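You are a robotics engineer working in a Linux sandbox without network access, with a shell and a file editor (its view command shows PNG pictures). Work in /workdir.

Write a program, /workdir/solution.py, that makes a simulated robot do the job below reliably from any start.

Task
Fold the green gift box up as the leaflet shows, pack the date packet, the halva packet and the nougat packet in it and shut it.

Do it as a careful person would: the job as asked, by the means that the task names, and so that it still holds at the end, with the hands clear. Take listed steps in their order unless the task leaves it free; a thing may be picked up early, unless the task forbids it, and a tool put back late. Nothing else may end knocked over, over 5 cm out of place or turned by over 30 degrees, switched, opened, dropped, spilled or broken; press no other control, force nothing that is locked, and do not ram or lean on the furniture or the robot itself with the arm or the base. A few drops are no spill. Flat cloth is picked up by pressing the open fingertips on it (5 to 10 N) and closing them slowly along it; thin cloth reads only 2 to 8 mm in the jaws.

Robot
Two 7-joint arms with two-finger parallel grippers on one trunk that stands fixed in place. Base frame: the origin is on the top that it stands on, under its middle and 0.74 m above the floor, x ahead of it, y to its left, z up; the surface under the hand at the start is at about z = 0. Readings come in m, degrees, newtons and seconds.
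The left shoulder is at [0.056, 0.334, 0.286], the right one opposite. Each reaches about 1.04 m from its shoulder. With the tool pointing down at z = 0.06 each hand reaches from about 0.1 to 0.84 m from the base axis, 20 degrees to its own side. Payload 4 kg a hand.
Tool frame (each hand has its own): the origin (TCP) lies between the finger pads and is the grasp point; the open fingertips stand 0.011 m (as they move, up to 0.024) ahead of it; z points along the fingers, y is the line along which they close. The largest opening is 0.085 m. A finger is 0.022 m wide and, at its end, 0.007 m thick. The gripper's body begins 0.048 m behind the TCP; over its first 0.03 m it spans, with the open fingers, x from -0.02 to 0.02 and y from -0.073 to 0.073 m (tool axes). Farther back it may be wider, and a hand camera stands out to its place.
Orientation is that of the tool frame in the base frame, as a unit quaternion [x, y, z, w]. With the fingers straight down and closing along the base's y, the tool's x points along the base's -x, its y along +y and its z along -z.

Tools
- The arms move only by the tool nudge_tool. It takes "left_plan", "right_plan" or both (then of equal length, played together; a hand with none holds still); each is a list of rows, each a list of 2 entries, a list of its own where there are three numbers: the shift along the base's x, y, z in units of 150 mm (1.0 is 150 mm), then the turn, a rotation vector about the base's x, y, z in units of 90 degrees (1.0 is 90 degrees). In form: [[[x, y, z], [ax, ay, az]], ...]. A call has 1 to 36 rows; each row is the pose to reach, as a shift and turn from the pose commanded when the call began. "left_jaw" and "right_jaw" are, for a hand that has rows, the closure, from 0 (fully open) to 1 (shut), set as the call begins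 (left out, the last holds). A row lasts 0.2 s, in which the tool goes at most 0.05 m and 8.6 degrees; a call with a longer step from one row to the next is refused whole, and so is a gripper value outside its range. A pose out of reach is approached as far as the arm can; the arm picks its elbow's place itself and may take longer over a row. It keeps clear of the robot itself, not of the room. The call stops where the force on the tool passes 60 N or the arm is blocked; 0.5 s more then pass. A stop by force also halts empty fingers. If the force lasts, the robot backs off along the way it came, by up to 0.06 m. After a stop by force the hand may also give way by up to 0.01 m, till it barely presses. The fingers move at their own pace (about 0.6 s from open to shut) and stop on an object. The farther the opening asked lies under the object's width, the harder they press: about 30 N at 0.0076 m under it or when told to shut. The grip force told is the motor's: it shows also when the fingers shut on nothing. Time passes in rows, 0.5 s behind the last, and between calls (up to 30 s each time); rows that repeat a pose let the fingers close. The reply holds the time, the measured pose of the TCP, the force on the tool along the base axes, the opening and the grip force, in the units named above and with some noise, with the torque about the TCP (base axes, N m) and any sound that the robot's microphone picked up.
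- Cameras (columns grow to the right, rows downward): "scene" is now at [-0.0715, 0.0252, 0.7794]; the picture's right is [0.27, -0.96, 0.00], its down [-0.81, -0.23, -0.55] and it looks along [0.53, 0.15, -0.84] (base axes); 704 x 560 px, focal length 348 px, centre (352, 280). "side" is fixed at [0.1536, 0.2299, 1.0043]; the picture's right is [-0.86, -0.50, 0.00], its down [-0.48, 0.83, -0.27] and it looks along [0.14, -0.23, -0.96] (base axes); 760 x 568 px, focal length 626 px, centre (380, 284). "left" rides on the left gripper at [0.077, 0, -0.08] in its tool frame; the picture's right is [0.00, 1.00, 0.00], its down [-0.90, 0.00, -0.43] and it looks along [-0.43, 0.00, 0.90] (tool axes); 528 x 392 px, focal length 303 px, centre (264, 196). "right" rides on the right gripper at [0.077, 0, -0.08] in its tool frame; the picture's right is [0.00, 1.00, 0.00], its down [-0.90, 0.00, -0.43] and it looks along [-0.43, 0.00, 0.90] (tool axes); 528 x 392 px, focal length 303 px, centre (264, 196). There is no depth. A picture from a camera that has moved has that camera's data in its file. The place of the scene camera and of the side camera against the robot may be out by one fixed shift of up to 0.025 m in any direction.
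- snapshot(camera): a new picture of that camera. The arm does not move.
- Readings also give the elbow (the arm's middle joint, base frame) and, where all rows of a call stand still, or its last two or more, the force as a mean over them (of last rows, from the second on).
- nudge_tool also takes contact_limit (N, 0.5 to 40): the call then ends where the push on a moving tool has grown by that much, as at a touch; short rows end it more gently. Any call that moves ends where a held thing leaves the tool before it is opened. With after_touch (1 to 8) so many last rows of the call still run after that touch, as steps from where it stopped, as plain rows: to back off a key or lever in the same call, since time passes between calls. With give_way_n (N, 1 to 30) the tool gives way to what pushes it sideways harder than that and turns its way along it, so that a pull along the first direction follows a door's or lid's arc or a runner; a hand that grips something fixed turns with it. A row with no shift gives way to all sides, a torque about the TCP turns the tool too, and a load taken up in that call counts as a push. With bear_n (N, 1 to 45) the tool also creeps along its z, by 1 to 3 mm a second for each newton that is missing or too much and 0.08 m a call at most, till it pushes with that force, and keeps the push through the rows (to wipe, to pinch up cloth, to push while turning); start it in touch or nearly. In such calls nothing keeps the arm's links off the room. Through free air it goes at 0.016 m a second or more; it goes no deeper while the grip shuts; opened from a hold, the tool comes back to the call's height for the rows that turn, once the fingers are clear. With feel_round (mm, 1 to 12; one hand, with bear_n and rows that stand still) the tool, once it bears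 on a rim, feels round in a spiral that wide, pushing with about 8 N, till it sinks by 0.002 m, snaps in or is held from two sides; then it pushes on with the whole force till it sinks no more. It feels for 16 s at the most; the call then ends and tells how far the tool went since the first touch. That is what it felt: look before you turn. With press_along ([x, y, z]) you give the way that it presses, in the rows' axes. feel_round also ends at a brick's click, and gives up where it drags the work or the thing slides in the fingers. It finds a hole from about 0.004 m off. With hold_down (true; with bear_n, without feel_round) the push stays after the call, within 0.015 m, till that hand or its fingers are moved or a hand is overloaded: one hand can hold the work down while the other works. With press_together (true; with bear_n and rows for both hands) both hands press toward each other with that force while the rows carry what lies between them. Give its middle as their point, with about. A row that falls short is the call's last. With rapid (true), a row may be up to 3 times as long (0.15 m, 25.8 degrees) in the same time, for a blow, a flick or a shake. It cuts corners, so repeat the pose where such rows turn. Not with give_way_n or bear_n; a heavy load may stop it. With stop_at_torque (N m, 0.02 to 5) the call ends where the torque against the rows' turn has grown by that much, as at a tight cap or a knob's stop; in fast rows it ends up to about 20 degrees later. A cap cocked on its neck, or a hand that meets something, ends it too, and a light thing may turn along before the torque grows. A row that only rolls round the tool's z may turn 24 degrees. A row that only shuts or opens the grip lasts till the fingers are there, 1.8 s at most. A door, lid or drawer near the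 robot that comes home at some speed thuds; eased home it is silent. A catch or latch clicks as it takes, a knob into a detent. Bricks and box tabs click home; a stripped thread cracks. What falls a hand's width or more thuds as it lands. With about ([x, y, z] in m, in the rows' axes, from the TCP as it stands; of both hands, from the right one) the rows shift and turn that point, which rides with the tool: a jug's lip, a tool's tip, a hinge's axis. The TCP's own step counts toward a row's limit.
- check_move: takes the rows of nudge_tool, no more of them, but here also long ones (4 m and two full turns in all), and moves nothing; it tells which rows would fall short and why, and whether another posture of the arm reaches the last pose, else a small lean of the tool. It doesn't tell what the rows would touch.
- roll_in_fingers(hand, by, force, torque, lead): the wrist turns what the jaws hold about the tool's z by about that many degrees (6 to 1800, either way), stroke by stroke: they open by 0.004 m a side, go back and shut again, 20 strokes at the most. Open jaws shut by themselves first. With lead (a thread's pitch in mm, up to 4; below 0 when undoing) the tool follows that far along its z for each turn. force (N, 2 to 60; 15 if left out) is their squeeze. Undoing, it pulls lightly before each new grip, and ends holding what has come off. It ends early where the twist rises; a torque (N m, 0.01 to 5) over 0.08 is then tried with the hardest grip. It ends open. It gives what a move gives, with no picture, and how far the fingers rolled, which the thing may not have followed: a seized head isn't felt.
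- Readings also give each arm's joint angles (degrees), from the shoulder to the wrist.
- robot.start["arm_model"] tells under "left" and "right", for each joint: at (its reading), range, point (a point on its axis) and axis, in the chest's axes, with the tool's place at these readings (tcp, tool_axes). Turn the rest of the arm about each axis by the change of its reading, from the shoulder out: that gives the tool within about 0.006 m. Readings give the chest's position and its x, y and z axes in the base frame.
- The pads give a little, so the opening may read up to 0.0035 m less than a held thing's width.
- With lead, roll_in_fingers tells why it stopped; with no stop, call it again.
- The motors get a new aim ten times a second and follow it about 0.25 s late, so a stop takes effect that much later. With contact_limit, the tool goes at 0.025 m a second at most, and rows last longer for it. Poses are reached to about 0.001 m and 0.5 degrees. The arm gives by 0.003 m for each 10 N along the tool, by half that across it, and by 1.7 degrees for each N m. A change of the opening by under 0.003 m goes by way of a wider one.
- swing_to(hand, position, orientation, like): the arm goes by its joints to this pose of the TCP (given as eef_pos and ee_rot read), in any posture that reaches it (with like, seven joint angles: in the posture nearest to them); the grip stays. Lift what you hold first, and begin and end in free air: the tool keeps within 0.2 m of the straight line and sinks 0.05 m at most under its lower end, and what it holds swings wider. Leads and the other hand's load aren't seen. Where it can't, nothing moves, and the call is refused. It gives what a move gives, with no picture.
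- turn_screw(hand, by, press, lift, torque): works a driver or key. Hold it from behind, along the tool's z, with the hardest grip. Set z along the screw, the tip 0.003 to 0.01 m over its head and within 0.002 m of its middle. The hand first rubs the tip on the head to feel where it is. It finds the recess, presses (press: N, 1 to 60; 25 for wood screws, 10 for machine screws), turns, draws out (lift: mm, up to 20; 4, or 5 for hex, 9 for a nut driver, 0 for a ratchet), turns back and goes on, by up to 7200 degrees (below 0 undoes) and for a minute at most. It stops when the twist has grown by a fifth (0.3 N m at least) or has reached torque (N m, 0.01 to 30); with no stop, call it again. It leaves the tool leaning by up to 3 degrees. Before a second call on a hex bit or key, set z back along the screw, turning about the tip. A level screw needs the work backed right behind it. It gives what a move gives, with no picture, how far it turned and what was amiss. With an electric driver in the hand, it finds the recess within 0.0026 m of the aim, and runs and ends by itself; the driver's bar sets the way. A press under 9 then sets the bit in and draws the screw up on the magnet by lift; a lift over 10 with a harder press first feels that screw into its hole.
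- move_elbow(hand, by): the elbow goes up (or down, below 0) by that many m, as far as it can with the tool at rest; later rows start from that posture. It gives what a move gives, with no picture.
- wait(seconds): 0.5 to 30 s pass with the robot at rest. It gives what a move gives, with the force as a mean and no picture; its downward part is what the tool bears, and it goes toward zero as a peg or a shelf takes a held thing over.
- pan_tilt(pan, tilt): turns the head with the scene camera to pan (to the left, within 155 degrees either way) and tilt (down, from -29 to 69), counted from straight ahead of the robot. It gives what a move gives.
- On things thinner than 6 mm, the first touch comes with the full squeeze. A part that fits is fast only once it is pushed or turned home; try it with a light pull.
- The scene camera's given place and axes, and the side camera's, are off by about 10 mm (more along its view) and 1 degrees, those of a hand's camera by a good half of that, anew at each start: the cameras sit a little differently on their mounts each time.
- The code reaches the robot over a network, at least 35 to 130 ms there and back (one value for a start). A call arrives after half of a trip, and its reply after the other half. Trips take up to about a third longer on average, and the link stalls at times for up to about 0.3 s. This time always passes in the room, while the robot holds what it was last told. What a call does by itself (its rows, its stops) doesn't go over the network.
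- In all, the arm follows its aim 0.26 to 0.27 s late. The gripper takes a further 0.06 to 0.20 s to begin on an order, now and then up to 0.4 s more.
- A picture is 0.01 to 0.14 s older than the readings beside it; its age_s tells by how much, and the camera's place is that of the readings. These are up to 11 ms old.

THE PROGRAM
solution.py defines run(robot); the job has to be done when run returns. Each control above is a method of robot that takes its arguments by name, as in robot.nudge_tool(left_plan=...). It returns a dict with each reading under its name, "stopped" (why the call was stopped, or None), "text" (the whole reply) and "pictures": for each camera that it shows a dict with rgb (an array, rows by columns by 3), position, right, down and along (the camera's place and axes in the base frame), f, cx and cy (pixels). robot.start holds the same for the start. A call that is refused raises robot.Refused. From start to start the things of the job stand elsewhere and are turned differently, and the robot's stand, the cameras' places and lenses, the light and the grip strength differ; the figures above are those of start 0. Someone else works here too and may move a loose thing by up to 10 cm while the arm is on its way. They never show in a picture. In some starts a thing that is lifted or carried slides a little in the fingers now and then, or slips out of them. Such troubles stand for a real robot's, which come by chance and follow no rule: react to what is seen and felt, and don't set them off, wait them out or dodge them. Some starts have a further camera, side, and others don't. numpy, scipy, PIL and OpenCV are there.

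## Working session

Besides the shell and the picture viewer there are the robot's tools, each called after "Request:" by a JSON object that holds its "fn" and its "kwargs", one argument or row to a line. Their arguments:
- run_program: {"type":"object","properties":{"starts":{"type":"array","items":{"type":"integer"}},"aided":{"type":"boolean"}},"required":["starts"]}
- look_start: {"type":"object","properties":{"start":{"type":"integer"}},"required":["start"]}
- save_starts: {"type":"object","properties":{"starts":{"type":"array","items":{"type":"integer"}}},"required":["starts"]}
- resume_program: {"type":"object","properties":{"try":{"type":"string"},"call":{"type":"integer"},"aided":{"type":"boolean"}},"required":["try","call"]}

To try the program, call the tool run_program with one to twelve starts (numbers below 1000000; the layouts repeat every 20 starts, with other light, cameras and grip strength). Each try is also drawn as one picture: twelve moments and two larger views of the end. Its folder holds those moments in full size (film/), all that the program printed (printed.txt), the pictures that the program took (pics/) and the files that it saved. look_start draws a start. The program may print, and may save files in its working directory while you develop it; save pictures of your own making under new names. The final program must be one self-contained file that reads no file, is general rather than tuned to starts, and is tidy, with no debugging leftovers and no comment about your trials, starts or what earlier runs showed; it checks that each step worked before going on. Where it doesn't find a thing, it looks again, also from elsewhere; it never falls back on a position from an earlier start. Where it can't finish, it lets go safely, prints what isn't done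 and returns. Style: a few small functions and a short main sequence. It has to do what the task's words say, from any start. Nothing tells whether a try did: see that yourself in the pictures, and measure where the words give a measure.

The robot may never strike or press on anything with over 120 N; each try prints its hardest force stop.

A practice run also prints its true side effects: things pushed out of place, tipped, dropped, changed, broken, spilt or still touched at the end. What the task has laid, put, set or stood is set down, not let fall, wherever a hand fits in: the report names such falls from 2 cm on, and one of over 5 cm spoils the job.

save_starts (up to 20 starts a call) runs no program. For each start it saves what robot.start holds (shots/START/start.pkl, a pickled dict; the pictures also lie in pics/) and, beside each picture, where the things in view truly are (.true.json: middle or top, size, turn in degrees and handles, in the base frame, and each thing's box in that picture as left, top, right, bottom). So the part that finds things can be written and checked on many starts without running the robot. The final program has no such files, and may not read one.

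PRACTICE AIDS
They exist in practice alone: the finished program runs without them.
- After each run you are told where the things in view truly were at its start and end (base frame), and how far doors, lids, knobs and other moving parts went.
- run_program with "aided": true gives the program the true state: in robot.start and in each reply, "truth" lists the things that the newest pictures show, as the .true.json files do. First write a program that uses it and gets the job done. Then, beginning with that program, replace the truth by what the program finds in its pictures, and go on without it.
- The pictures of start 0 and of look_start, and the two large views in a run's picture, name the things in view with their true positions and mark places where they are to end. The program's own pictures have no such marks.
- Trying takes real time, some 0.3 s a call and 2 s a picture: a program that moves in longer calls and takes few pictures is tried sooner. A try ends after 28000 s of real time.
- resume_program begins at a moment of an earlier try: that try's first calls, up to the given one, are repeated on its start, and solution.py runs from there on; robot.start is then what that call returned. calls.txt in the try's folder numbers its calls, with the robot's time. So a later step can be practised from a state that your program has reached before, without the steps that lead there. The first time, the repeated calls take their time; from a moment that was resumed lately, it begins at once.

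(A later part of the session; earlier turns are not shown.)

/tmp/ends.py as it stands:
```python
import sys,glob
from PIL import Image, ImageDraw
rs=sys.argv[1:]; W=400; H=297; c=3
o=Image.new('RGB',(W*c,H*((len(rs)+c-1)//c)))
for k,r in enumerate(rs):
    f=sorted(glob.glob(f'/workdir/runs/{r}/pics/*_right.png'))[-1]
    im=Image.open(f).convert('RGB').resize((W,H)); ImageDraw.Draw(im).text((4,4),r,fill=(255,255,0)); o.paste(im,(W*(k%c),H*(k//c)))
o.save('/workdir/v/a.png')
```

```bash
cd /workdir; cat solution.py | sed -n 900,1408p
```

```text
    return 4 * np.maximum(0, 1 - margin / wanted) ** 2


def elbow_and_wrist(hand, poses, swivel):
    """Where they are, from the shoulder, when the elbow is swung outward by that angle."""
    wrist = (poses[..., :3, 3] - WRIST * poses[..., :3, 2] - SHOULDER[hand]).astype(np.float32)
    stretch, ahead = np.linalg.norm(wrist, axis=-1, keepdims=True), unit(wrist)
    leftward = unit(np.cross([0, 0, 1], ahead))
    sideways = cos(swivel) * np.cross(ahead, leftward) + sin(swivel) * SIGN[hand] * leftward
    bend = np.clip((stretch ** 2 + UPPER_ARM ** 2 - FOREARM ** 2) / (2 * stretch * UPPER_ARM), -1, 1)
    return UPPER_ARM * (bend * ahead + np.sqrt(1 - bend ** 2) * sideways), wrist


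def reach_margin(hand, paths):
    """How far the elbow and wrist joints stay from their ends along each path, in about degrees."""
    margins = []
    for swivel in (-25, 10, 50):
        elbow, wrist = elbow_and_wrist(hand, paths, swivel)
        x, y, z = np.einsum('pki,pkij->jpk', unit(wrist - elbow), paths[..., :3, :3])
        pitch, roll = np.degrees([np.arccos(np.clip(z, -1, 1)), np.unwrap(np.arctan2(y, x))])
        margins.append(np.minimum(117 - pitch, 175 - abs(roll)))
    stretch = np.linalg.norm(wrist, axis=-1)
    return np.min([np.max(margins, axis=0), (stretch - 240) / 2.5, (715 - stretch) / 5], axis=(0, 2))


def arm_margin(hand, paths):
    """How far a wrist stays from the other upper arm along the two hands' paths, beyond what they need."""
    other = OTHER[hand]
    wrist = elbow_and_wrist(hand, paths[hand], 0)[1] + SHOULDER[hand] - SHOULDER[other]
    elbow = elbow_and_wrist(other, paths[other], -10)[0]
    nearest = elbow * np.clip((wrist * elbow).sum(axis=-1, keepdims=True) / UPPER_ARM ** 2, 0, 1)
    return np.linalg.norm(wrist - nearest, axis=-1).min(axis=1) - 85


def home_margin(hand, paths):
    """How far a hand stays from the other one's home along each path, beyond what they need."""
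    return np.linalg.norm(paths[..., :2, 3] - HOME[OTHER[hand]][:2, 3], axis=-1).min(axis=1) - 170


def both_paths(moves, poses):
    """Both hands' poses at the same moments, from home and back, if the moves are made in each of the frames."""
    home = {hand: np.broadcast_to(pose, poses.shape) for hand, pose in HOME.items()}
    moments = [home]
    for move in moves:
        moments += [{**moments[-1], move.hand: poses @ pose} for pose in move.path]
    return {hand: np.stack([moment[hand] for moment in moments + [home]], axis=1) for hand in SIGN}


def strain(moves, poses):
    """How near the moves bring the arms to their limits and to each other."""
    paths = both_paths(moves, poses)
    return sum(shortfall(reach_margin(hand, paths[hand]), 8) + shortfall(arm_margin(hand, paths), 25) +
               shortfall(home_margin(hand, paths[hand]), 40) for hand in SIGN)


def hand_points(opening):
    """Points on the fingertips, the knuckles, the body and the camera, in the tool frame."""
    parts = (rectangle(22, opening + 14, finger_length(opening)), rectangle(40, 122 + opening / 3.5, -63),
             rectangle(76, 76, -70), rectangle(30, 40, -50) + (80, 0, 0))
    return np.vstack([np.vstack([corners, along_outline(corners, 30)[0]]) for corners in parts])


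def thinned(points):
    """The lowest of the points in each square centimetre."""
    points = points[np.argsort(points[:, 2])]
    return points[np.unique(points[:, :2] // 10, axis=0, return_index=True)[1]]


def swept(moves):
    points, last = [], {}
    for move in moves:
        start, opening = last.get(move.hand, (move.path[0], 0))
        last[move.hand] = move.path[-1], opening if move.opening is None else move.opening
        shape = hand_points(last[move.hand][1])
        points += [apply(pose, shape) for pose, in in_rows([start], zip(move.path), 25)]
    points = np.vstack(points)
    return thinned(points[points[:, 2] < 200])


def box_points(folds):
    sides = [apply(pose, along_outline(np.array([(x, y, 0) for x, y in PANELS[name][3]]), 8)[0])
             for name, pose in panel_poses(folds).items()]
    return thinned(np.vstack(sides))


def cells_under(points):
    """The cells of TABLE inside the points' convex outline."""
    mask = np.zeros(TABLE.shape[:2], np.uint8)
    corners = np.round((points[:, 1::-1] - TABLE[0, 0, ::-1]) / CELL).astype(np.int32)
    return cv2.fillConvexPoly(mask, cv2.convexHull(corners), 1) > 0


def cells_at(points):
    mask = np.zeros(TABLE.shape[:2], bool)
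    mask[tuple(np.clip((points[:, :2] - TABLE[0, 0]) // CELL, 0, np.subtract(mask.shape, 1)).astype(int).T)] = True
    return mask


def distance_to(cells):
    """Each cell's distance from the marked ones; below zero inside them."""
    return CELL * (ndimage.distance_transform_edt(~cells) - ndimage.distance_transform_edt(cells)).astype(np.float32)


def room(distances, poses, points, height=25):
    """For each pose, how far the points stay from things that are that high at their rim and rise inward."""
    flat = np.einsum('pij,nj->pni', poses[:, :2, :2], points[:, :2]) + poses[:, None, :2, 3]
    cells = ((flat - TABLE[0, 0]) / CELL)[..., ::-1].astype(np.float32)
    away = cv2.remap(distances, cells, None, cv2.INTER_LINEAR, borderMode=cv2.BORDER_REPLICATE)
    return (away + 0.6 * np.maximum(points[:, 2] - height, 0)).min(axis=1)


def shadow(points, view):
    """The cells of TABLE that a thing with these corners stands on or hides."""
    eye = view.pose[:3, 3]
    return cells_under(np.vstack([points, eye + (points - eye) * eye[2] / (eye[2] - points[:, 2:])]))


MAST = cells_under(rectangle(92, 46) + (20, 0, 0))
COLUMNS = [rectangle(120, 110, 340) + point * (1, 1, 0) for point in SHOULDER.values()]


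def risk(moves, poses, low, tall):
    """How near the moves come to low things, tall things and the arms' limits, if made in each of the frames."""
    points = swept(moves)
    return shortfall(room(low, poses, points), 10) + shortfall(room(tall, poses, points, np.inf), 12) + strain(moves, poses)


def things_on_table(view, box, packets):
    """The cells of TABLE that hold something other than the flat blank and the packets."""
    ours = [shadow(corners, view) for corners in COLUMNS + [apply(packet.pose, rectangle(*packet.size)) for packet in packets]]
    free = bare_table(view, box) | (distance_to(np.any(ours, axis=0)) < 18)
    return np.any([ndimage.binary_opening(~free, np.ones((4, 4))), *map(cells_under, COLUMNS)], axis=0)


def footprint(packet):
    return cells_under(apply(packet.pose, rectangle(*packet.size)))


def frames(places):
    poses = np.tile(np.eye(4), (len(places), 1, 1))
    poses[:, :3, :3] = Rotation.from_rotvec(np.radians(places) * (0, 0, 1)).as_matrix()
    poses[:, :2, 3] = places[:, :2]
    return poses


BOX_PLACES = list(itertools.product(range(240, 421, 15), range(20, 341, 20), range(-36, 37, 9)))
PACKET_PLACES = frames(np.array(list(itertools.product(range(90, 611, 20), range(-320, 561, 20), range(-180, 180, 30)))))


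def choose_place(box, folds, stage, things, packets):
    """The pose to bring the box to for the stage's steps, and the points that box and hands pass on the way and there."""
    places = np.array([place_of(box), *BOX_PLACES])
    poses, halfway = frames(places), frames((places + places[0]) / 2)
    travel = np.linalg.norm((places - places[0]) * (1, 1, 3), axis=1)
    low, tall = distance_to(things), distance_to(MAST)
    routines = [step.hold + step.work for step in stage]
    outline, hands = box_points(folds), swept(sum(routines, []))
    moving = 1 + travel / 250 + risk(towing(folds)[0], poses, low, tall)
    moving += shortfall(np.minimum(room(low, halfway, outline), room(low, poses, outline)), 8)
    cost = sum(risk(moves, poses, low, tall) for moves in routines) + (travel > 0) * moving
    for packet in packets:
        away = distance_to(footprint(packet))
        nearest = np.min([room(away, halfway, outline), room(away, poses, outline), room(away, poses, hands)], axis=0)
        cost += np.minimum(shortfall(nearest, 12), 1.2)
    best = cost.argmin()
    return poses[best], np.vstack([apply(halfway[best], outline), apply(poses[best], outline), apply(poses[best], hands)])


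def plan_stages(box, folds, stages, things, packets):
    """The box's pose for the first stage, the points passed in all of them, and the packets that lie in the way."""
    places, passed, blocking = [box], [], []
    for stage in stages:
        free = [packet for packet in packets if packet.name not in blocking]
        place, points = choose_place(places[-1], folds, stage, things, free)
        blocking += [packet.name for packet in free if room(distance_to(footprint(packet)), np.eye(4)[None], points)[0] < 5]
        places, passed = places + [place], passed + [points]
        folds = {**folds, **{crease: angle for step in stage for crease, angle in step.folds.items()}}
    return places[1:], thinned(np.vstack(passed)), blocking


def grasp(hand, packet, lean=0, offset=0):
    """The way down around a packet, in its frame."""
    pose = at((offset, 0, max(packet.grip_height, 4 + 11 * abs(sin(lean)))), tool(0, lean), packet.size[1])
    return Move(hand, [over(pose), shift(z=120) @ pose, shift(z=35) @ pose, pose], packet.size[1] + 22)


def heading(hand, pose):
    """The pose's yaw, counted the way round that the wrist can turn from home."""
    return (place_of(pose)[2] - 135 * SIGN[hand] + 180) % 360 - 180 + 135 * SIGN[hand]


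def route(hand, start, end, box, folds):
    """A carried packet's poses from above the start to above the end: round the mast and the lid, turning in the open."""
    def way_out(pose):
        x, y, _ = (np.linalg.inv(box) @ pose)[:3, 3]
        if x < 10 or 'back' not in folds:
            return [pose[:2, 3], np.maximum(pose[:2, 3], (180, -np.inf))]
        side = np.copysign(max(abs(y), 200), y)
        return list(apply(box, [(x, y, 0), (x, side, 0), (-20, side, 0)])[:, :2])

    first, last = way_out(start), way_out(end)[::-1]
    points = first + [(first[-1] + last[0]) / 2] + last
    yaws = np.interp(range(len(points)), (1, len(points) - 2), (heading(hand, start), heading(hand, end)))
    return shift(z=90) @ frames(np.c_[points, yaws])


def grasp_choices(packet, low, tall, goal=None):
    """Grasps by rising risk, each with the packet turned end for end as the grasp has it. For a goal they are upright."""
    choices = []
    for hand, end, lean, offset in itertools.product(SIGN, (0, 180), (0, -18, 18, -36, 36), (0, -20, 20)):
        if goal is None or lean == offset == 0:
            move, pose = grasp(hand, packet, lean, offset), packet.pose @ spin(z=end)
            cost = risk([move], pose[None], low, tall)[0] + (abs(lean) + abs(offset)) / 60
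            cost -= SIGN[hand] * (pose[1, 3] - 100) / 2000
            if goal is not None:
                cost += strain([move], goal[None])[0] + abs(heading(hand, pose) - heading(hand, goal)) / 900
            choices.append((cost, move, packet._replace(pose=pose)))
    return sorted(choices, key=lambda choice: choice[0])


def choose_spots(packet, move, table, passed, low, tall):
    """Where to set a packet down with that grasp, best first: on the table, clear of the passed points, easy to grasp."""
    outline = along_outline(rectangle(*packet.size[:2]), 10)[0]
    poses = PACKET_PLACES[room(distance_to(~table), PACKET_PLACES, outline) > 0]
    needed = distance_to(np.any([ndimage.binary_dilation(cells_at(passed[passed[:, 2] < height]), iterations=reach)
                                 for height, reach in ((30, 4), (45, 2))], axis=0))
    cost = shortfall(room(needed, poses, outline), 15) + shortfall(room(low, poses, outline), 15)
    cost += risk([move], poses, low, tall) + risk([grasp(move.hand, packet)], poses, low, tall)
    cost += np.linalg.norm(poses[:, :2, 3] - packet.pose[:2, 3], axis=1) / 500
    for _ in range(3):
        spot = poses[cost.argmin()]
        yield spot
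        cost += 5 * (np.linalg.norm(poses[:, :2, 3] - spot[:2, 3], axis=1) < 70)


# ---------------------------------------------------------------- the job

SLOTS = {'date': 1, 'halva': -1, 'nougat': 0}
LOOKOUTS = ((250, 300), (250, -50), (480, 300), (480, -50))


def folded(stages):
    return {crease: angle for stage in stages for step in stage for crease, angle in step.folds.items()}


class Job:
    """What is known of the box, the loose packets and the table, and the work on them."""

    def __init__(self, robot):
        self.arms, self.eyes = Arms(robot), Eyes(robot)
        self.folds, self.shape, self.packets, self.set_aside = {}, {}, {packet.name: packet for packet in PACKETS}, {}
        self.box = self.centres = self.things = self.table = self.other_green = None

    def survey(self):
        self.arms.go_home(turning=False)
        self.box = calibrate(self.arms, self.eyes)
        view = self.eyes.view()
        self.centres = TABLE[::2, ::2][distance_to(bare_table(view, self.box))[::2, ::2] < 50]
        self.other_green = ndimage.binary_dilation(greenness(view.rgb) > 0, iterations=2)
        self.other_green &= ~ndimage.binary_dilation(silhouette(view, self.box, {}), iterations=5)
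        self.find_packets(view)
        self.things = things_on_table(view, self.box, self.packets.values())
        outlines = [apply(packet.pose, rectangle(*packet.size)) for packet in self.packets.values()]
        self.table = cells_under(np.vstack([*outlines, apply(self.box, box_points({})), *COLUMNS]))

    def look(self):
        """With the hands at home, finds the box and the loose packets anew."""
        view = self.eyes.view()
        self.box = locate(view, self.box, self.shape)
        self.find_packets(view)

    def find_packets(self, view):
        hidden = cv2.dilate(silhouette(view, self.box, self.shape), np.ones((9, 9)))
        for name, packet in self.packets.items():
            near = self.centres if packet.pose is None else around(packet.pose, 112, 8)
            score, seen = search_packet(view, packet, near)
            if score > 0.6:
                self.packets[name] = seen
            elif packet.pose is None:
                self.packets[name] = self.search(seen)
            elif not cv2.remap(hidden, view.project(packet.pose[None, None, :3, 3]).astype(np.float32), None, 0):
                score, seen = search_packet(view, packet, around(packet.pose, 8))
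                self.packets[name] = seen if score > 0.3 else self.search(packet)

    def search(self, packet):
        """Looks for a packet with the hands' cameras."""
        finds = []
        for x, y in (np.clip(packet.pose[:2, 3], (250, -150), (480, 400)), *LOOKOUTS):
            views = look_around(self.arms, self.eyes, 'left' if y > 100 else 'right', (x, y))
            finds += [search_packet(view, packet, self.centres) for view in views]
            score, seen = max(finds, key=lambda find: find[0])
            if score > 0.72:
                break
        if score < 0.55:
            raise Trouble(f'the {packet.name} packet is nowhere to be seen')
        return seen

    def obstacles(self, name, *boxes):
        """The distances from the low and from the tall things that a hand has to mind when it handles that packet."""
        low = [footprint(packet) for packet in self.packets.values() if packet.name != name]
        upright = [points[points[:, 2] > 30] for points in (apply(box, box_points(folds)) for box, folds in boxes)]
        tall = [cells_under(points) for points in upright if len(points)]
        return distance_to(np.any([self.things, *low], axis=0)), distance_to(np.any([MAST, *tall], axis=0))

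    def prepare(self, stages):
        """Sets aside the packets that would be in the way or hard to grasp, and moves the box to suit the first stage."""
        tows = 0
        for _ in range(12):
            self.look()
            places, passed, blocking = plan_stages(self.box, self.folds, stages, self.things, list(self.packets.values()))
            finished = places[-1], folded(FOLDING)
            awkward = [name for name, packet in self.packets.items()
                       if np.linalg.norm(packet.pose[:2, 3] - self.set_aside.get(name, np.inf)) > 15
                       and (name in blocking or grasp_choices(packet, *self.obstacles(name, finished), places[-1])[0][0] > 1)]
            try:
                if awkward:
                    self.move_packet(awkward[0], passed, finished)
                elif apart(places[0], self.box) > 1 and tows < 3:
                    tows += 1
                    self.move_box(places[0])
                else:
                    return
            except Trouble as trouble:
                self.recover(trouble, SIGN)
        raise Trouble('the box cannot be got ready')

    def recover(self, trouble, hands):
        print(f'{trouble}; trying again')
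        self.arms.let_go(hands)
        self.arms.go_home()

    def move_box(self, goal):
        grip, release = towing(self.folds)
        self.arms.perform(grip, self.box)
        way = [between(self.box, goal, part) for part in np.linspace(0, 1, 7)]
        self.arms.go({move.hand: [box @ move.path[-1] for box in way] for move in grip}, 10)
        self.arms.perform(release, goal)
        self.arms.go_home()
        self.box = goal

    def carry(self, choices, goals_for):
        """Carries a packet with the first grasp and goal whose whole way is in reach. Returns the hand and the goal."""
        for move, packet, goal in ((move, packet, goal) for _, move, packet in choices[:12] for goal in goals_for(move, packet)):
            hand, down = move.hand, move.path[-1]
            way = route(hand, packet.pose, goal, self.box, self.folds) @ down
            if self.arms.can_go(hand, [*packet.pose @ move.path, *way, goal @ down]):
                break
        else:
            raise Trouble(f'no hand gets at the {packet.name} packet')
        way[0], reached = shift(z=90) @ self.grip(move, packet), 0
        try:
            for reached, pose in enumerate(way):
                self.arms.go({hand: [pose]}, 25)
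                self.check_grip(hand, packet)
            self.set_down(hand, packet, down[2, 3])
        except Trouble:
            if self.holds(hand, packet):
                with suppress(Trouble):
                    self.arms.go({hand: way[reached::-1]}, 25)
                self.set_down(hand, packet, down[2, 3])
            else:
                self.packets[packet.name] = packet._replace(pose=frame(*place_of(way[reached])))
            raise
        return hand, goal

    def grip(self, move, packet):
        """Looks at a packet from close by and grips it. Returns the hand's pose."""
        hand, (_, hover, near, down) = move.hand, move.path
        self.arms.perform([move._replace(path=move.path[:2])], packet.pose)
        score, seen = search_packet(self.eyes.view(hand), packet, around(packet.pose, 24))
        pose = min((seen.pose @ spin(z=end) for end in (0, 180)), key=lambda pose: apart(pose, packet.pose))
        if score < 0.5 or apart(pose, packet.pose) > 20:
            self.arms.go_home()
            self.packets[packet.name] = self.search(packet)
            raise Trouble(f'the {packet.name} packet is not where it was')
        self.arms.go({hand: [pose @ hover, pose @ near]})
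        self.arms.go({hand: [pose @ down]}, 10, contact_limit=6)
        if self.arms.pose(hand)[2, 3] > down[2, 3] + 5:
            raise Trouble(f'the fingers met something above the {packet.name} packet')
        self.arms.go({hand: [self.arms.aims[hand]] * 4}, opening=packet.size[1] - 9)
        self.check_grip(hand, packet)
        return pose @ down

    def holds(self, hand, packet):
        return abs(self.arms.opening(hand) - packet.size[1]) < 6

    def check_grip(self, hand, packet):
        if not self.holds(hand, packet):
            raise Trouble(f'the {packet.name} packet is not in the fingers')

    def set_down(self, hand, packet, height):
        """Lowers the packet in the fingers until it stands, and only then lets go."""
        above = self.arms.aims[hand]
        self.arms.go({hand: [shift(z=height - 3 - above[2, 3]) @ above]}, 10, contact_limit=3)
        self.check_grip(hand, packet)
        if self.arms.pose(hand)[2, 3] > height + 18:
            raise Trouble(f'something is under the {packet.name} packet')
        self.arms.go({hand: [self.arms.aims[hand]] * 3}, opening=packet.size[1] + 5)
        self.arms.go({hand: [above]}, 15)

    def move_packet(self, name, passed, finished):
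        now = self.box, self.folds
        low, tall = self.obstacles(name, now, finished)
        _, spot = self.carry(grasp_choices(self.packets[name], *self.obstacles(name, now)),
                             lambda move, packet: choose_spots(packet, move, self.table, passed, low, tall))
        self.packets[name], self.set_aside[name] = self.packets[name]._replace(pose=spot), spot[:2, 3]
        self.arms.go_home()

    def pack(self, name):
        """Sets a packet on the box's floor and slides it to its side, where the open fingers would not fit."""
        side = SLOTS[name]
        for _ in range(5):
            self.prepare([PACKING])
            try:
                goal = self.box @ shift(4, 26 * side if side else -3)
                choices = grasp_choices(self.packets[name], *self.obstacles(name, (self.box, self.folds)), goal)
                hand, _ = self.carry(choices, lambda *_: [goal])
                self.arms.perform(slide_packet(hand, side) if side else gather_packets(hand), self.box)
                self.arms.go_home()
            except Trouble as trouble:
                self.recover(trouble, SIGN)
            if self.in_slot(name):
                del self.packets[name]
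                return
        raise Trouble(f'the {name} packet cannot be packed')

    def in_slot(self, name):
        view = self.eyes.view()
        self.box = locate(view, self.box, self.shape)
        top = apply(self.box, [(x, 55 * SLOTS[name] + y, 23) for x in range(-10, 31, 2) for y in range(-10, 11, 2)])
        return np.mean(greenness(view.sample(view.project(top[None]))) > 0) < 0.3

    def attempt(self, hold, work):
        """Holds the box and works on it. Returns whether the moves ran to their end."""
        try:
            self.arms.perform(hold, self.box)
            if apart(locate(self.eyes.view(), self.box, self.shape), self.box) > 9:
                raise Trouble('the box has moved')
            self.arms.perform(work, self.box)
            self.arms.go_home()
        except Trouble as trouble:
            self.recover(trouble, (work[0].hand, OTHER[work[0].hand]))
            return False
        return True

    def shows(self, view, changes, ignored):
        """Keeps that change to the folds which the picture agrees with best. Returns whether it is the first one."""
        shapes = [{**self.folds, **change} for change in changes]
        fits = [compare(view, self.box, shape, ignored) for shape in shapes]
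        best = np.argmin([wrong - 0.005 * area * (k == 0) for k, (wrong, area, _) in enumerate(fits)])
        self.shape, (wrong, area, self.box) = shapes[best], fits[best]
        return best == 0 and wrong < 0.17 * area

    def fold(self, step, later):
        """Does a step of the leaflet, and again if it was cut short, the tabs did not click or the picture does not show it."""
        clicks = self.arms.clicks + step.clicks
        changes = [{crease: np.interp(part, (0, 1), (self.folds.get(crease, 0), angle)) for crease, angle in step.folds.items()}
                   for part in (1, 0.5, 0)]
        for tries_left in (2, 1, 0):
            self.prepare(later)
            ended = self.attempt(step.hold, step.again if any(map(self.shape.get, step.folds)) else step.work)
            felt = self.arms.clicks >= clicks if step.clicks else ended
            if self.shows(self.eyes.view(), changes, self.other_green) and (felt or not tries_left):
                self.folds = self.shape
                return
        raise Trouble('the card does not stay folded')

    def shut(self):
        """Shuts the lid from wherever it stands, until a hand's camera sees from the side that it stays down."""
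        hold, release = press_rim()
        for _ in range(4):
            elevation = self.shape['lid'] + 87
            if elevation < 100:
                self.prepare([SHUTTING])
                work = [*swing_lid(), *tuck_lid(120)]
            else:
                work = [*catch_lid(elevation), *tuck_lid(elevation)] if elevation < 155 else [*press_lid()]
            self.attempt(hold, work + release)
            self.arms.go({'right': [self.box @ at((70, -110, HIGH), tool(-237))]}, opening=85)
            view = self.eyes.view('right')
            self.arms.go_home()
            if self.shows(view, LID_SHAPES, np.False_):
                return
        raise Trouble('the lid does not stay shut')


def tasks(job):
    """The parts of the job in their order, each with its name."""
    stages = FOLDING + (PACKING,)
    yield 'look at the table', job.survey
    for number, stage in enumerate(FOLDING):
        for k, step in enumerate(stage):
            yield step.name, partial(job.fold, step, (stage[k:], *stages[number + 1:]))
    for name in SLOTS:
        yield f'pack the {name} packet', partial(job.pack, name)
    yield 'shut the lid', job.shut


def run(robot):
    job = Job(robot)
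    to_do = dict(tasks(job))
    try:
        for name, task in list(to_do.items()):
            task()
            del to_do[name]
        print('The box is folded, packed and shut.')
    except (Trouble, robot.Refused) as trouble:
        print(f'Stopped: {trouble}. Not done: {", ".join(to_do)}.')
        job.arms.let_go(SIGN)
```

```bash
cd /workdir; python3 /tmp/ends.py 077_start106 077_start107 077_start112 077_start116 077_start118; ls runs/077_start112 runs/077_start112/film; ls runs/077_start112/pics | wc -l; cat runs/077_start*/printed.txt
```

```text
runs/077_start112:
calls.txt
film
film.png
pics
printed.txt
solution.py

runs/077_start112/film:
00_0s.png
01_68s.png
02_181s.png
03_298s.png
04_407s.png
05_545s.png
06_627s.png
07_746s.png
08_781s.png
09_863s.png
10_910s.png
11_970s.png
122
The box is folded, packed and shut.
The box is folded, packed and shut.
The box is folded, packed and shut.
something is under the halva packet; trying again
The box is folded, packed and shut.
The box is folded, packed and shut.
```

View /workdir/v/a.png

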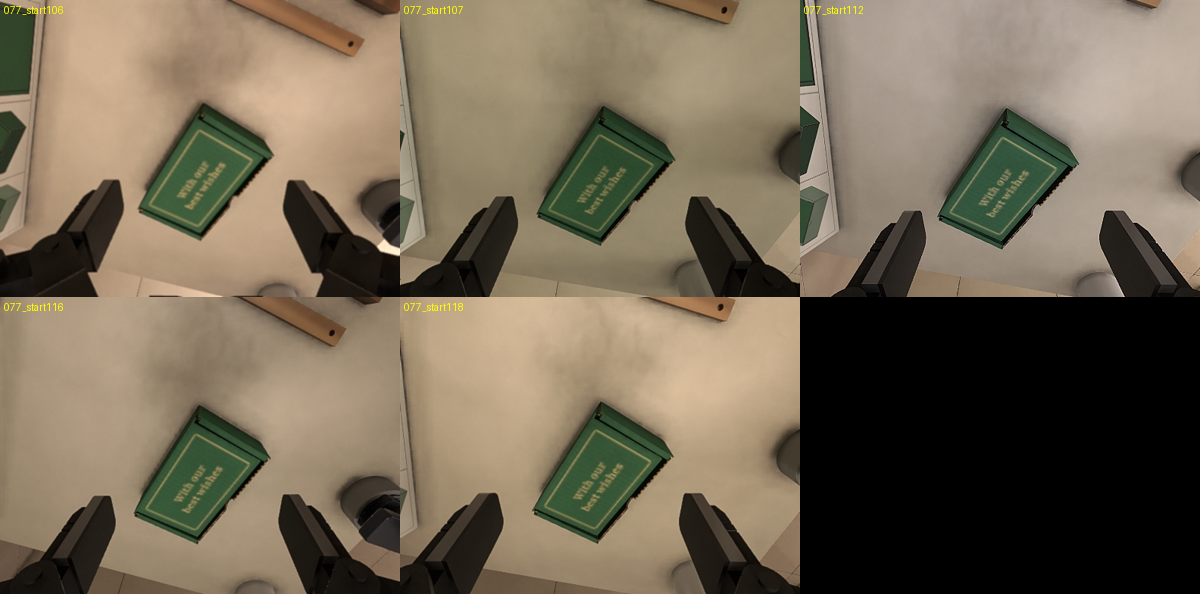

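```bash
cd /workdir; cat > /tmp/packed.py <<'E'
import sys,glob,numpy as np
from PIL import Image, ImageDraw
from scipy import ndimage
rs=sys.argv[1:]; W=400; H=400; c=3
o=Image.new('RGB',(W*c,H*((len(rs)+c-1)//c)))
for k,r in enumerate(rs):
    f=sorted(glob.glob(f'/workdir/runs/{r}/pics/*_scene.png'))[-2]
    im=Image.open(f).convert('RGB')
    a=np.asarray(im).astype(float)
    g=(a[...,1]-a[...,0]>0.08*(a[...,1]+a[...,0]))&(a[...,1]>1.05*a[...,2])
    g[:200]=False
    l,n=ndimage.label(ndimage.binary_opening(g,iterations=2)); s=ndimage.sum(g,l,range(1,n+1)); y,x=ndimage.center_of_mass(l==np.argmax(s)+1)
    im=im.crop((int(x)-90,int(y)-80,int(x)+90,int(y)+100)).resize((W,H),Image.LANCZOS); ImageDraw.Draw(im).text((4,4),r+' '+f.split('/')[-1],fill=(255,0,0)); o.paste(im,(W*(k%c),H*(k//c)))
o.save('/workdir/v/b.png')
E
python3 /tmp/packed.py 077_start106 077_start107 077_start112 077_start116 077_start118
```

```text
(no output)
```

View /workdir/v/b.png

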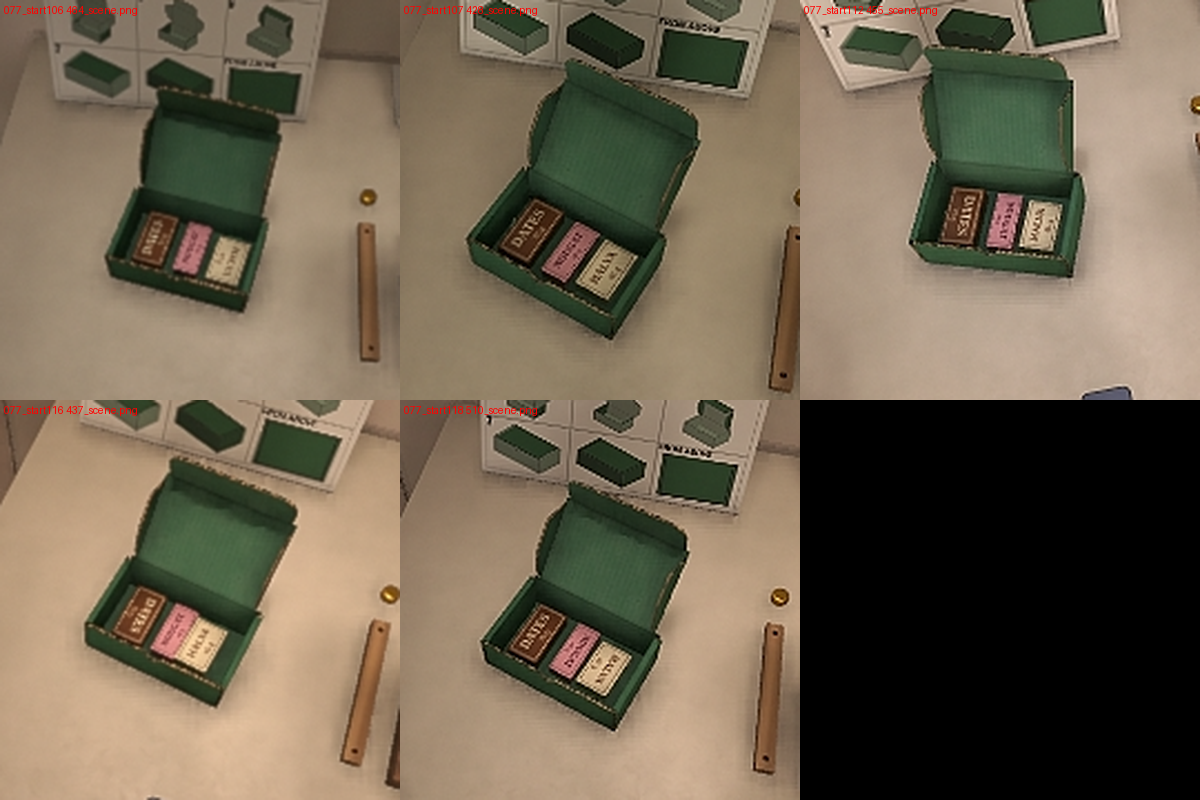

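```bash
cd /workdir; ls runs/077_start116/pics | grep png | tr '\n' ' '; echo; head -5 runs/077_start116/calls.txt; grep -n -i "stop\|touch" runs/077_start116/calls.txt | head -60
```

```text
000_left.png 000_right.png 000_scene.png 000_side.png 007_scene.png 009_left.png 012_left.png 014_left.png 022_right.png 024_right.png 027_right.png 033_scene.png 034_scene.png 035_scene.png 049_scene.png 054_scene.png 074_scene.png 075_scene.png 080_scene.png 106_scene.png 107_scene.png 117_scene.png 123_scene.png 142_scene.png 143_scene.png 153_scene.png 157_scene.png 180_scene.png 181_scene.png 185_scene.png 212_scene.png 213_scene.png 222_scene.png 226_scene.png 253_scene.png 254_scene.png 258_scene.png 280_scene.png 281_scene.png 286_scene.png 308_scene.png 309_scene.png 314_scene.png 327_scene.png 328_scene.png 332_left.png 354_scene.png 355_scene.png 358_right.png 383_scene.png 384_scene.png 387_right.png 409_scene.png 410_scene.png 414_right.png 436_scene.png 437_scene.png 441_scene.png 455_right.png 
1 1.3 s nudge_tool
2 3.3 s nudge_tool
3 8.4 s swing_to
4 15.9 s swing_to
5 15.9 s snapshot
```

```bash
cd /workdir; sed -n 354,440p runs/077_start116/calls.txt | tr '\n' ';'; python3 - <<'E'
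from PIL import Image, ImageDraw
r='/workdir/runs/077_start116/pics/'
o=Image.new('RGB',(1500,1000))
for k,n in enumerate(['355_scene','358_right','383_scene','387_right','409_scene','436_scene']):
    im=Image.open(r+n+'.png').convert('RGB')
    if 'scene' in n: im=im.crop((230,190,590,550)) if k<3 else im.crop((230,250,400,420))
    im=im.resize((500,500) if 'scene' in n else (500,371),Image.LANCZOS); ImageDraw.Draw(im).text((4,4),n,fill=(255,0,0)); o.paste(im,(500*(k%3),500*(k//3)))
o.save('/workdir/v/b.png')
E
```

```text
354 814.9 s nudge_tool;355 817.5 s nudge_tool;356 820.1 s nudge_tool;357 822.6 s nudge_tool;358 823.4 s nudge_tool;359 827.7 s nudge_tool;360 829.3 s nudge_tool;361 831.0 s nudge_tool;362 832.4 s nudge_tool;363 834.4 s nudge_tool;364 836.9 s nudge_tool;365 837.9 s nudge_tool;366 839.3 s nudge_tool;367 843.1 s nudge_tool;368 843.9 s swing_to;369 845.6 s swing_to;370 845.7 s snapshot;371 846.0 s snapshot;372 846.7 s check_move;373 851.9 s nudge_tool;374 853.0 s nudge_tool;375 853.1 s snapshot;376 854.3 s nudge_tool;377 856.3 s nudge_tool;378 858.1 s nudge_tool;379 859.4 s nudge_tool;380 860.4 s nudge_tool;381 862.0 s nudge_tool;382 863.6 s nudge_tool;383 864.4 s nudge_tool;384 868.6 s nudge_tool;385 869.9 s nudge_tool;386 871.8 s nudge_tool;387 873.6 s nudge_tool;388 876.5 s nudge_tool;389 877.5 s nudge_tool;390 879.6 s nudge_tool;391 882.0 s nudge_tool;392 883.0 s nudge_tool;393 884.4 s nudge_tool;394 888.1 s nudge_tool;395 889.0 s swing_to;396 889.9 s swing_to;397 889.9 s snapshot;398 890.2 s snapshot;399 895.3 s nudge_tool;400 896.1 s nudge_tool;401 897.8 s nudge_tool;402 897.9 s snapshot;403 900.6 s nudge_tool;404 904.2 s nudge_tool;405 908.0 s nudge_tool;406 909.2 s nudge_tool;407 911.0 s nudge_tool;408 914.5 s wait;409 917.1 s nudge_tool;410 918.7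 s nudge_tool;411 919.5 s nudge_tool;412 923.4 s nudge_tool;413 924.3 s swing_to;414 925.5 s swing_to;415 928.9 s nudge_tool;416 929.0 s snapshot;417 929.8 s nudge_tool;418 933.1 s nudge_tool;419 933.9 s swing_to;420 935.0 s swing_to;
```

View /workdir/v/b.png

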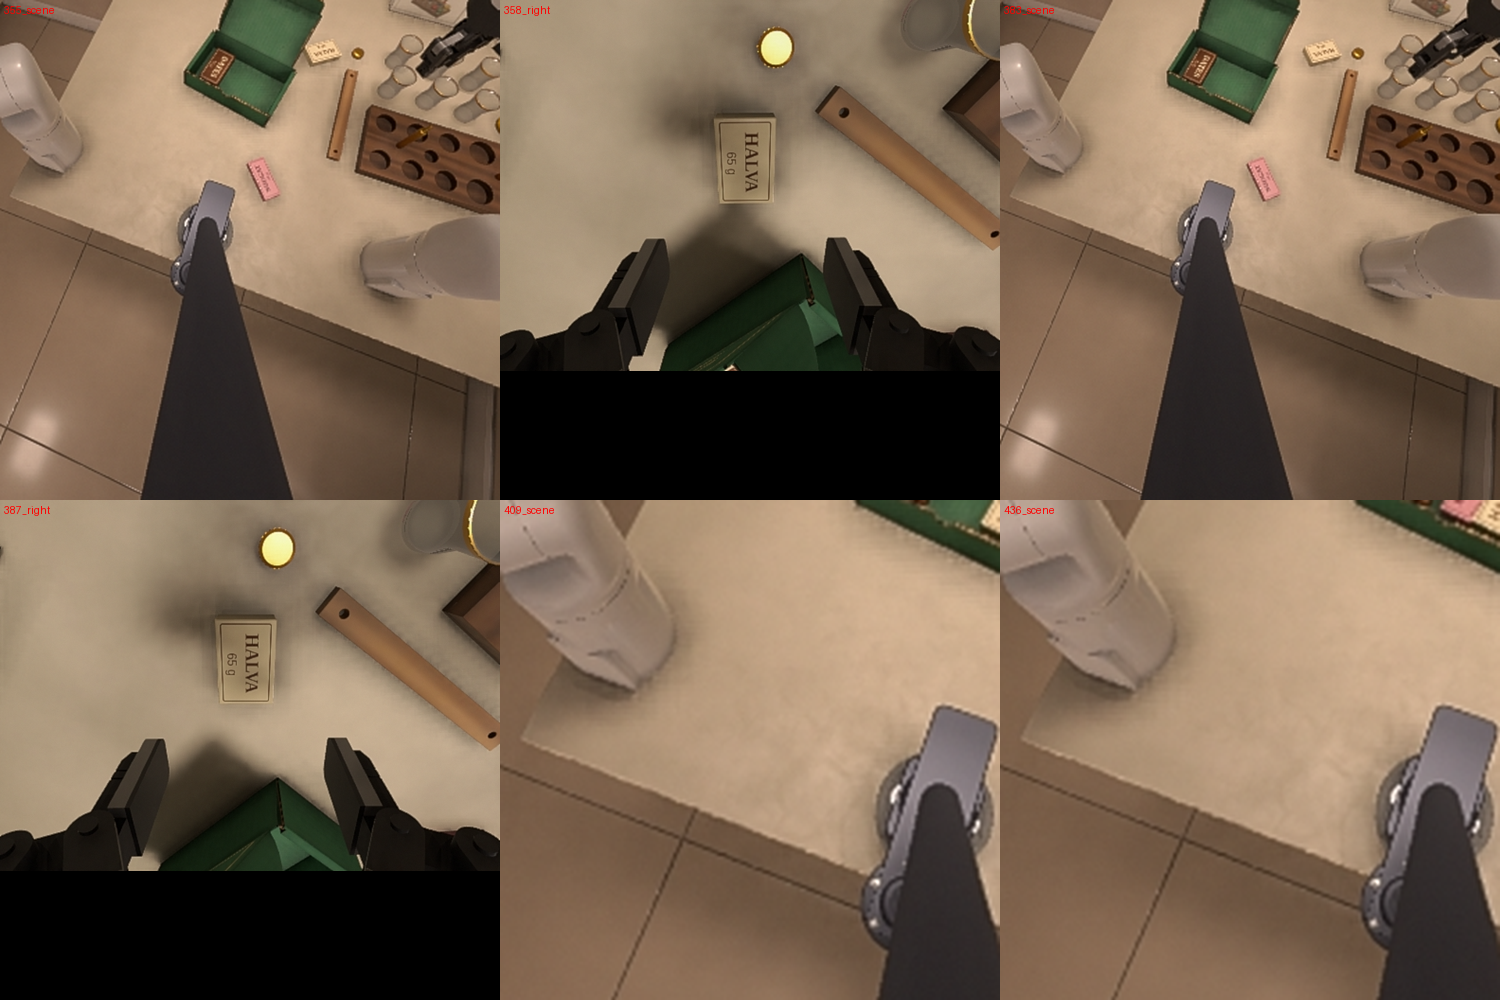

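```bash
cd /workdir; python3 - <<'E'
from PIL import Image, ImageDraw
r='/workdir/runs/077_start116/pics/'
o=Image.new('RGB',(1500,1000))
for k,n in enumerate(['328_scene','355_scene','383_scene','409_scene','436_scene','414_right']):
    im=Image.open(r+n+'.png').convert('RGB')
    if 'scene' in n: im=im.crop((340,140,510,310))
    im=im.resize((500,500) if 'scene' in n else (500,371),Image.LANCZOS); ImageDraw.Draw(im).text((4,4),n,fill=(255,0,0)); o.paste(im,(500*(k%3),500*(k//3)))
o.save('/workdir/v/b.png')
E
sed -n 318,354p runs/077_start116/calls.txt | tr '\n' ';'; ls runs/077_start116/film
```

```text
318 749.3 s snapshot;319 750.1 s check_move;320 754.0 s nudge_tool;321 754.1 s snapshot;322 755.3 s nudge_tool;323 757.4 s nudge_tool;324 759.0 s nudge_tool;325 760.4 s nudge_tool;326 761.8 s nudge_tool;327 764.4 s nudge_tool;328 766.9 s nudge_tool;329 769.5 s nudge_tool;330 770.3 s nudge_tool;331 772.8 s nudge_tool;332 777.8 s nudge_tool;333 781.4 s nudge_tool;334 785.9 s nudge_tool;335 787.5 s nudge_tool;336 789.2 s nudge_tool;337 790.8 s nudge_tool;338 792.4 s nudge_tool;339 794.2 s nudge_tool;340 796.7 s nudge_tool;341 797.5 s nudge_tool;342 800.7 s nudge_tool;343 801.5 s swing_to;344 802.7 s swing_to;345 802.7 s snapshot;346 803.0 s snapshot;347 803.7 s check_move;348 807.5 s nudge_tool;349 807.6 s snapshot;350 808.8 s nudge_tool;351 810.8 s nudge_tool;352 812.5 s nudge_tool;353 813.9 s nudge_tool;354 814.9 s nudge_tool;00_0s.png
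01_65s.png
02_166s.png
03_286s.png
04_402s.png
05_485s.png
06_609s.png
07_705s.png
08_749s.png
09_803s.png
10_890s.png
11_935s.png
```

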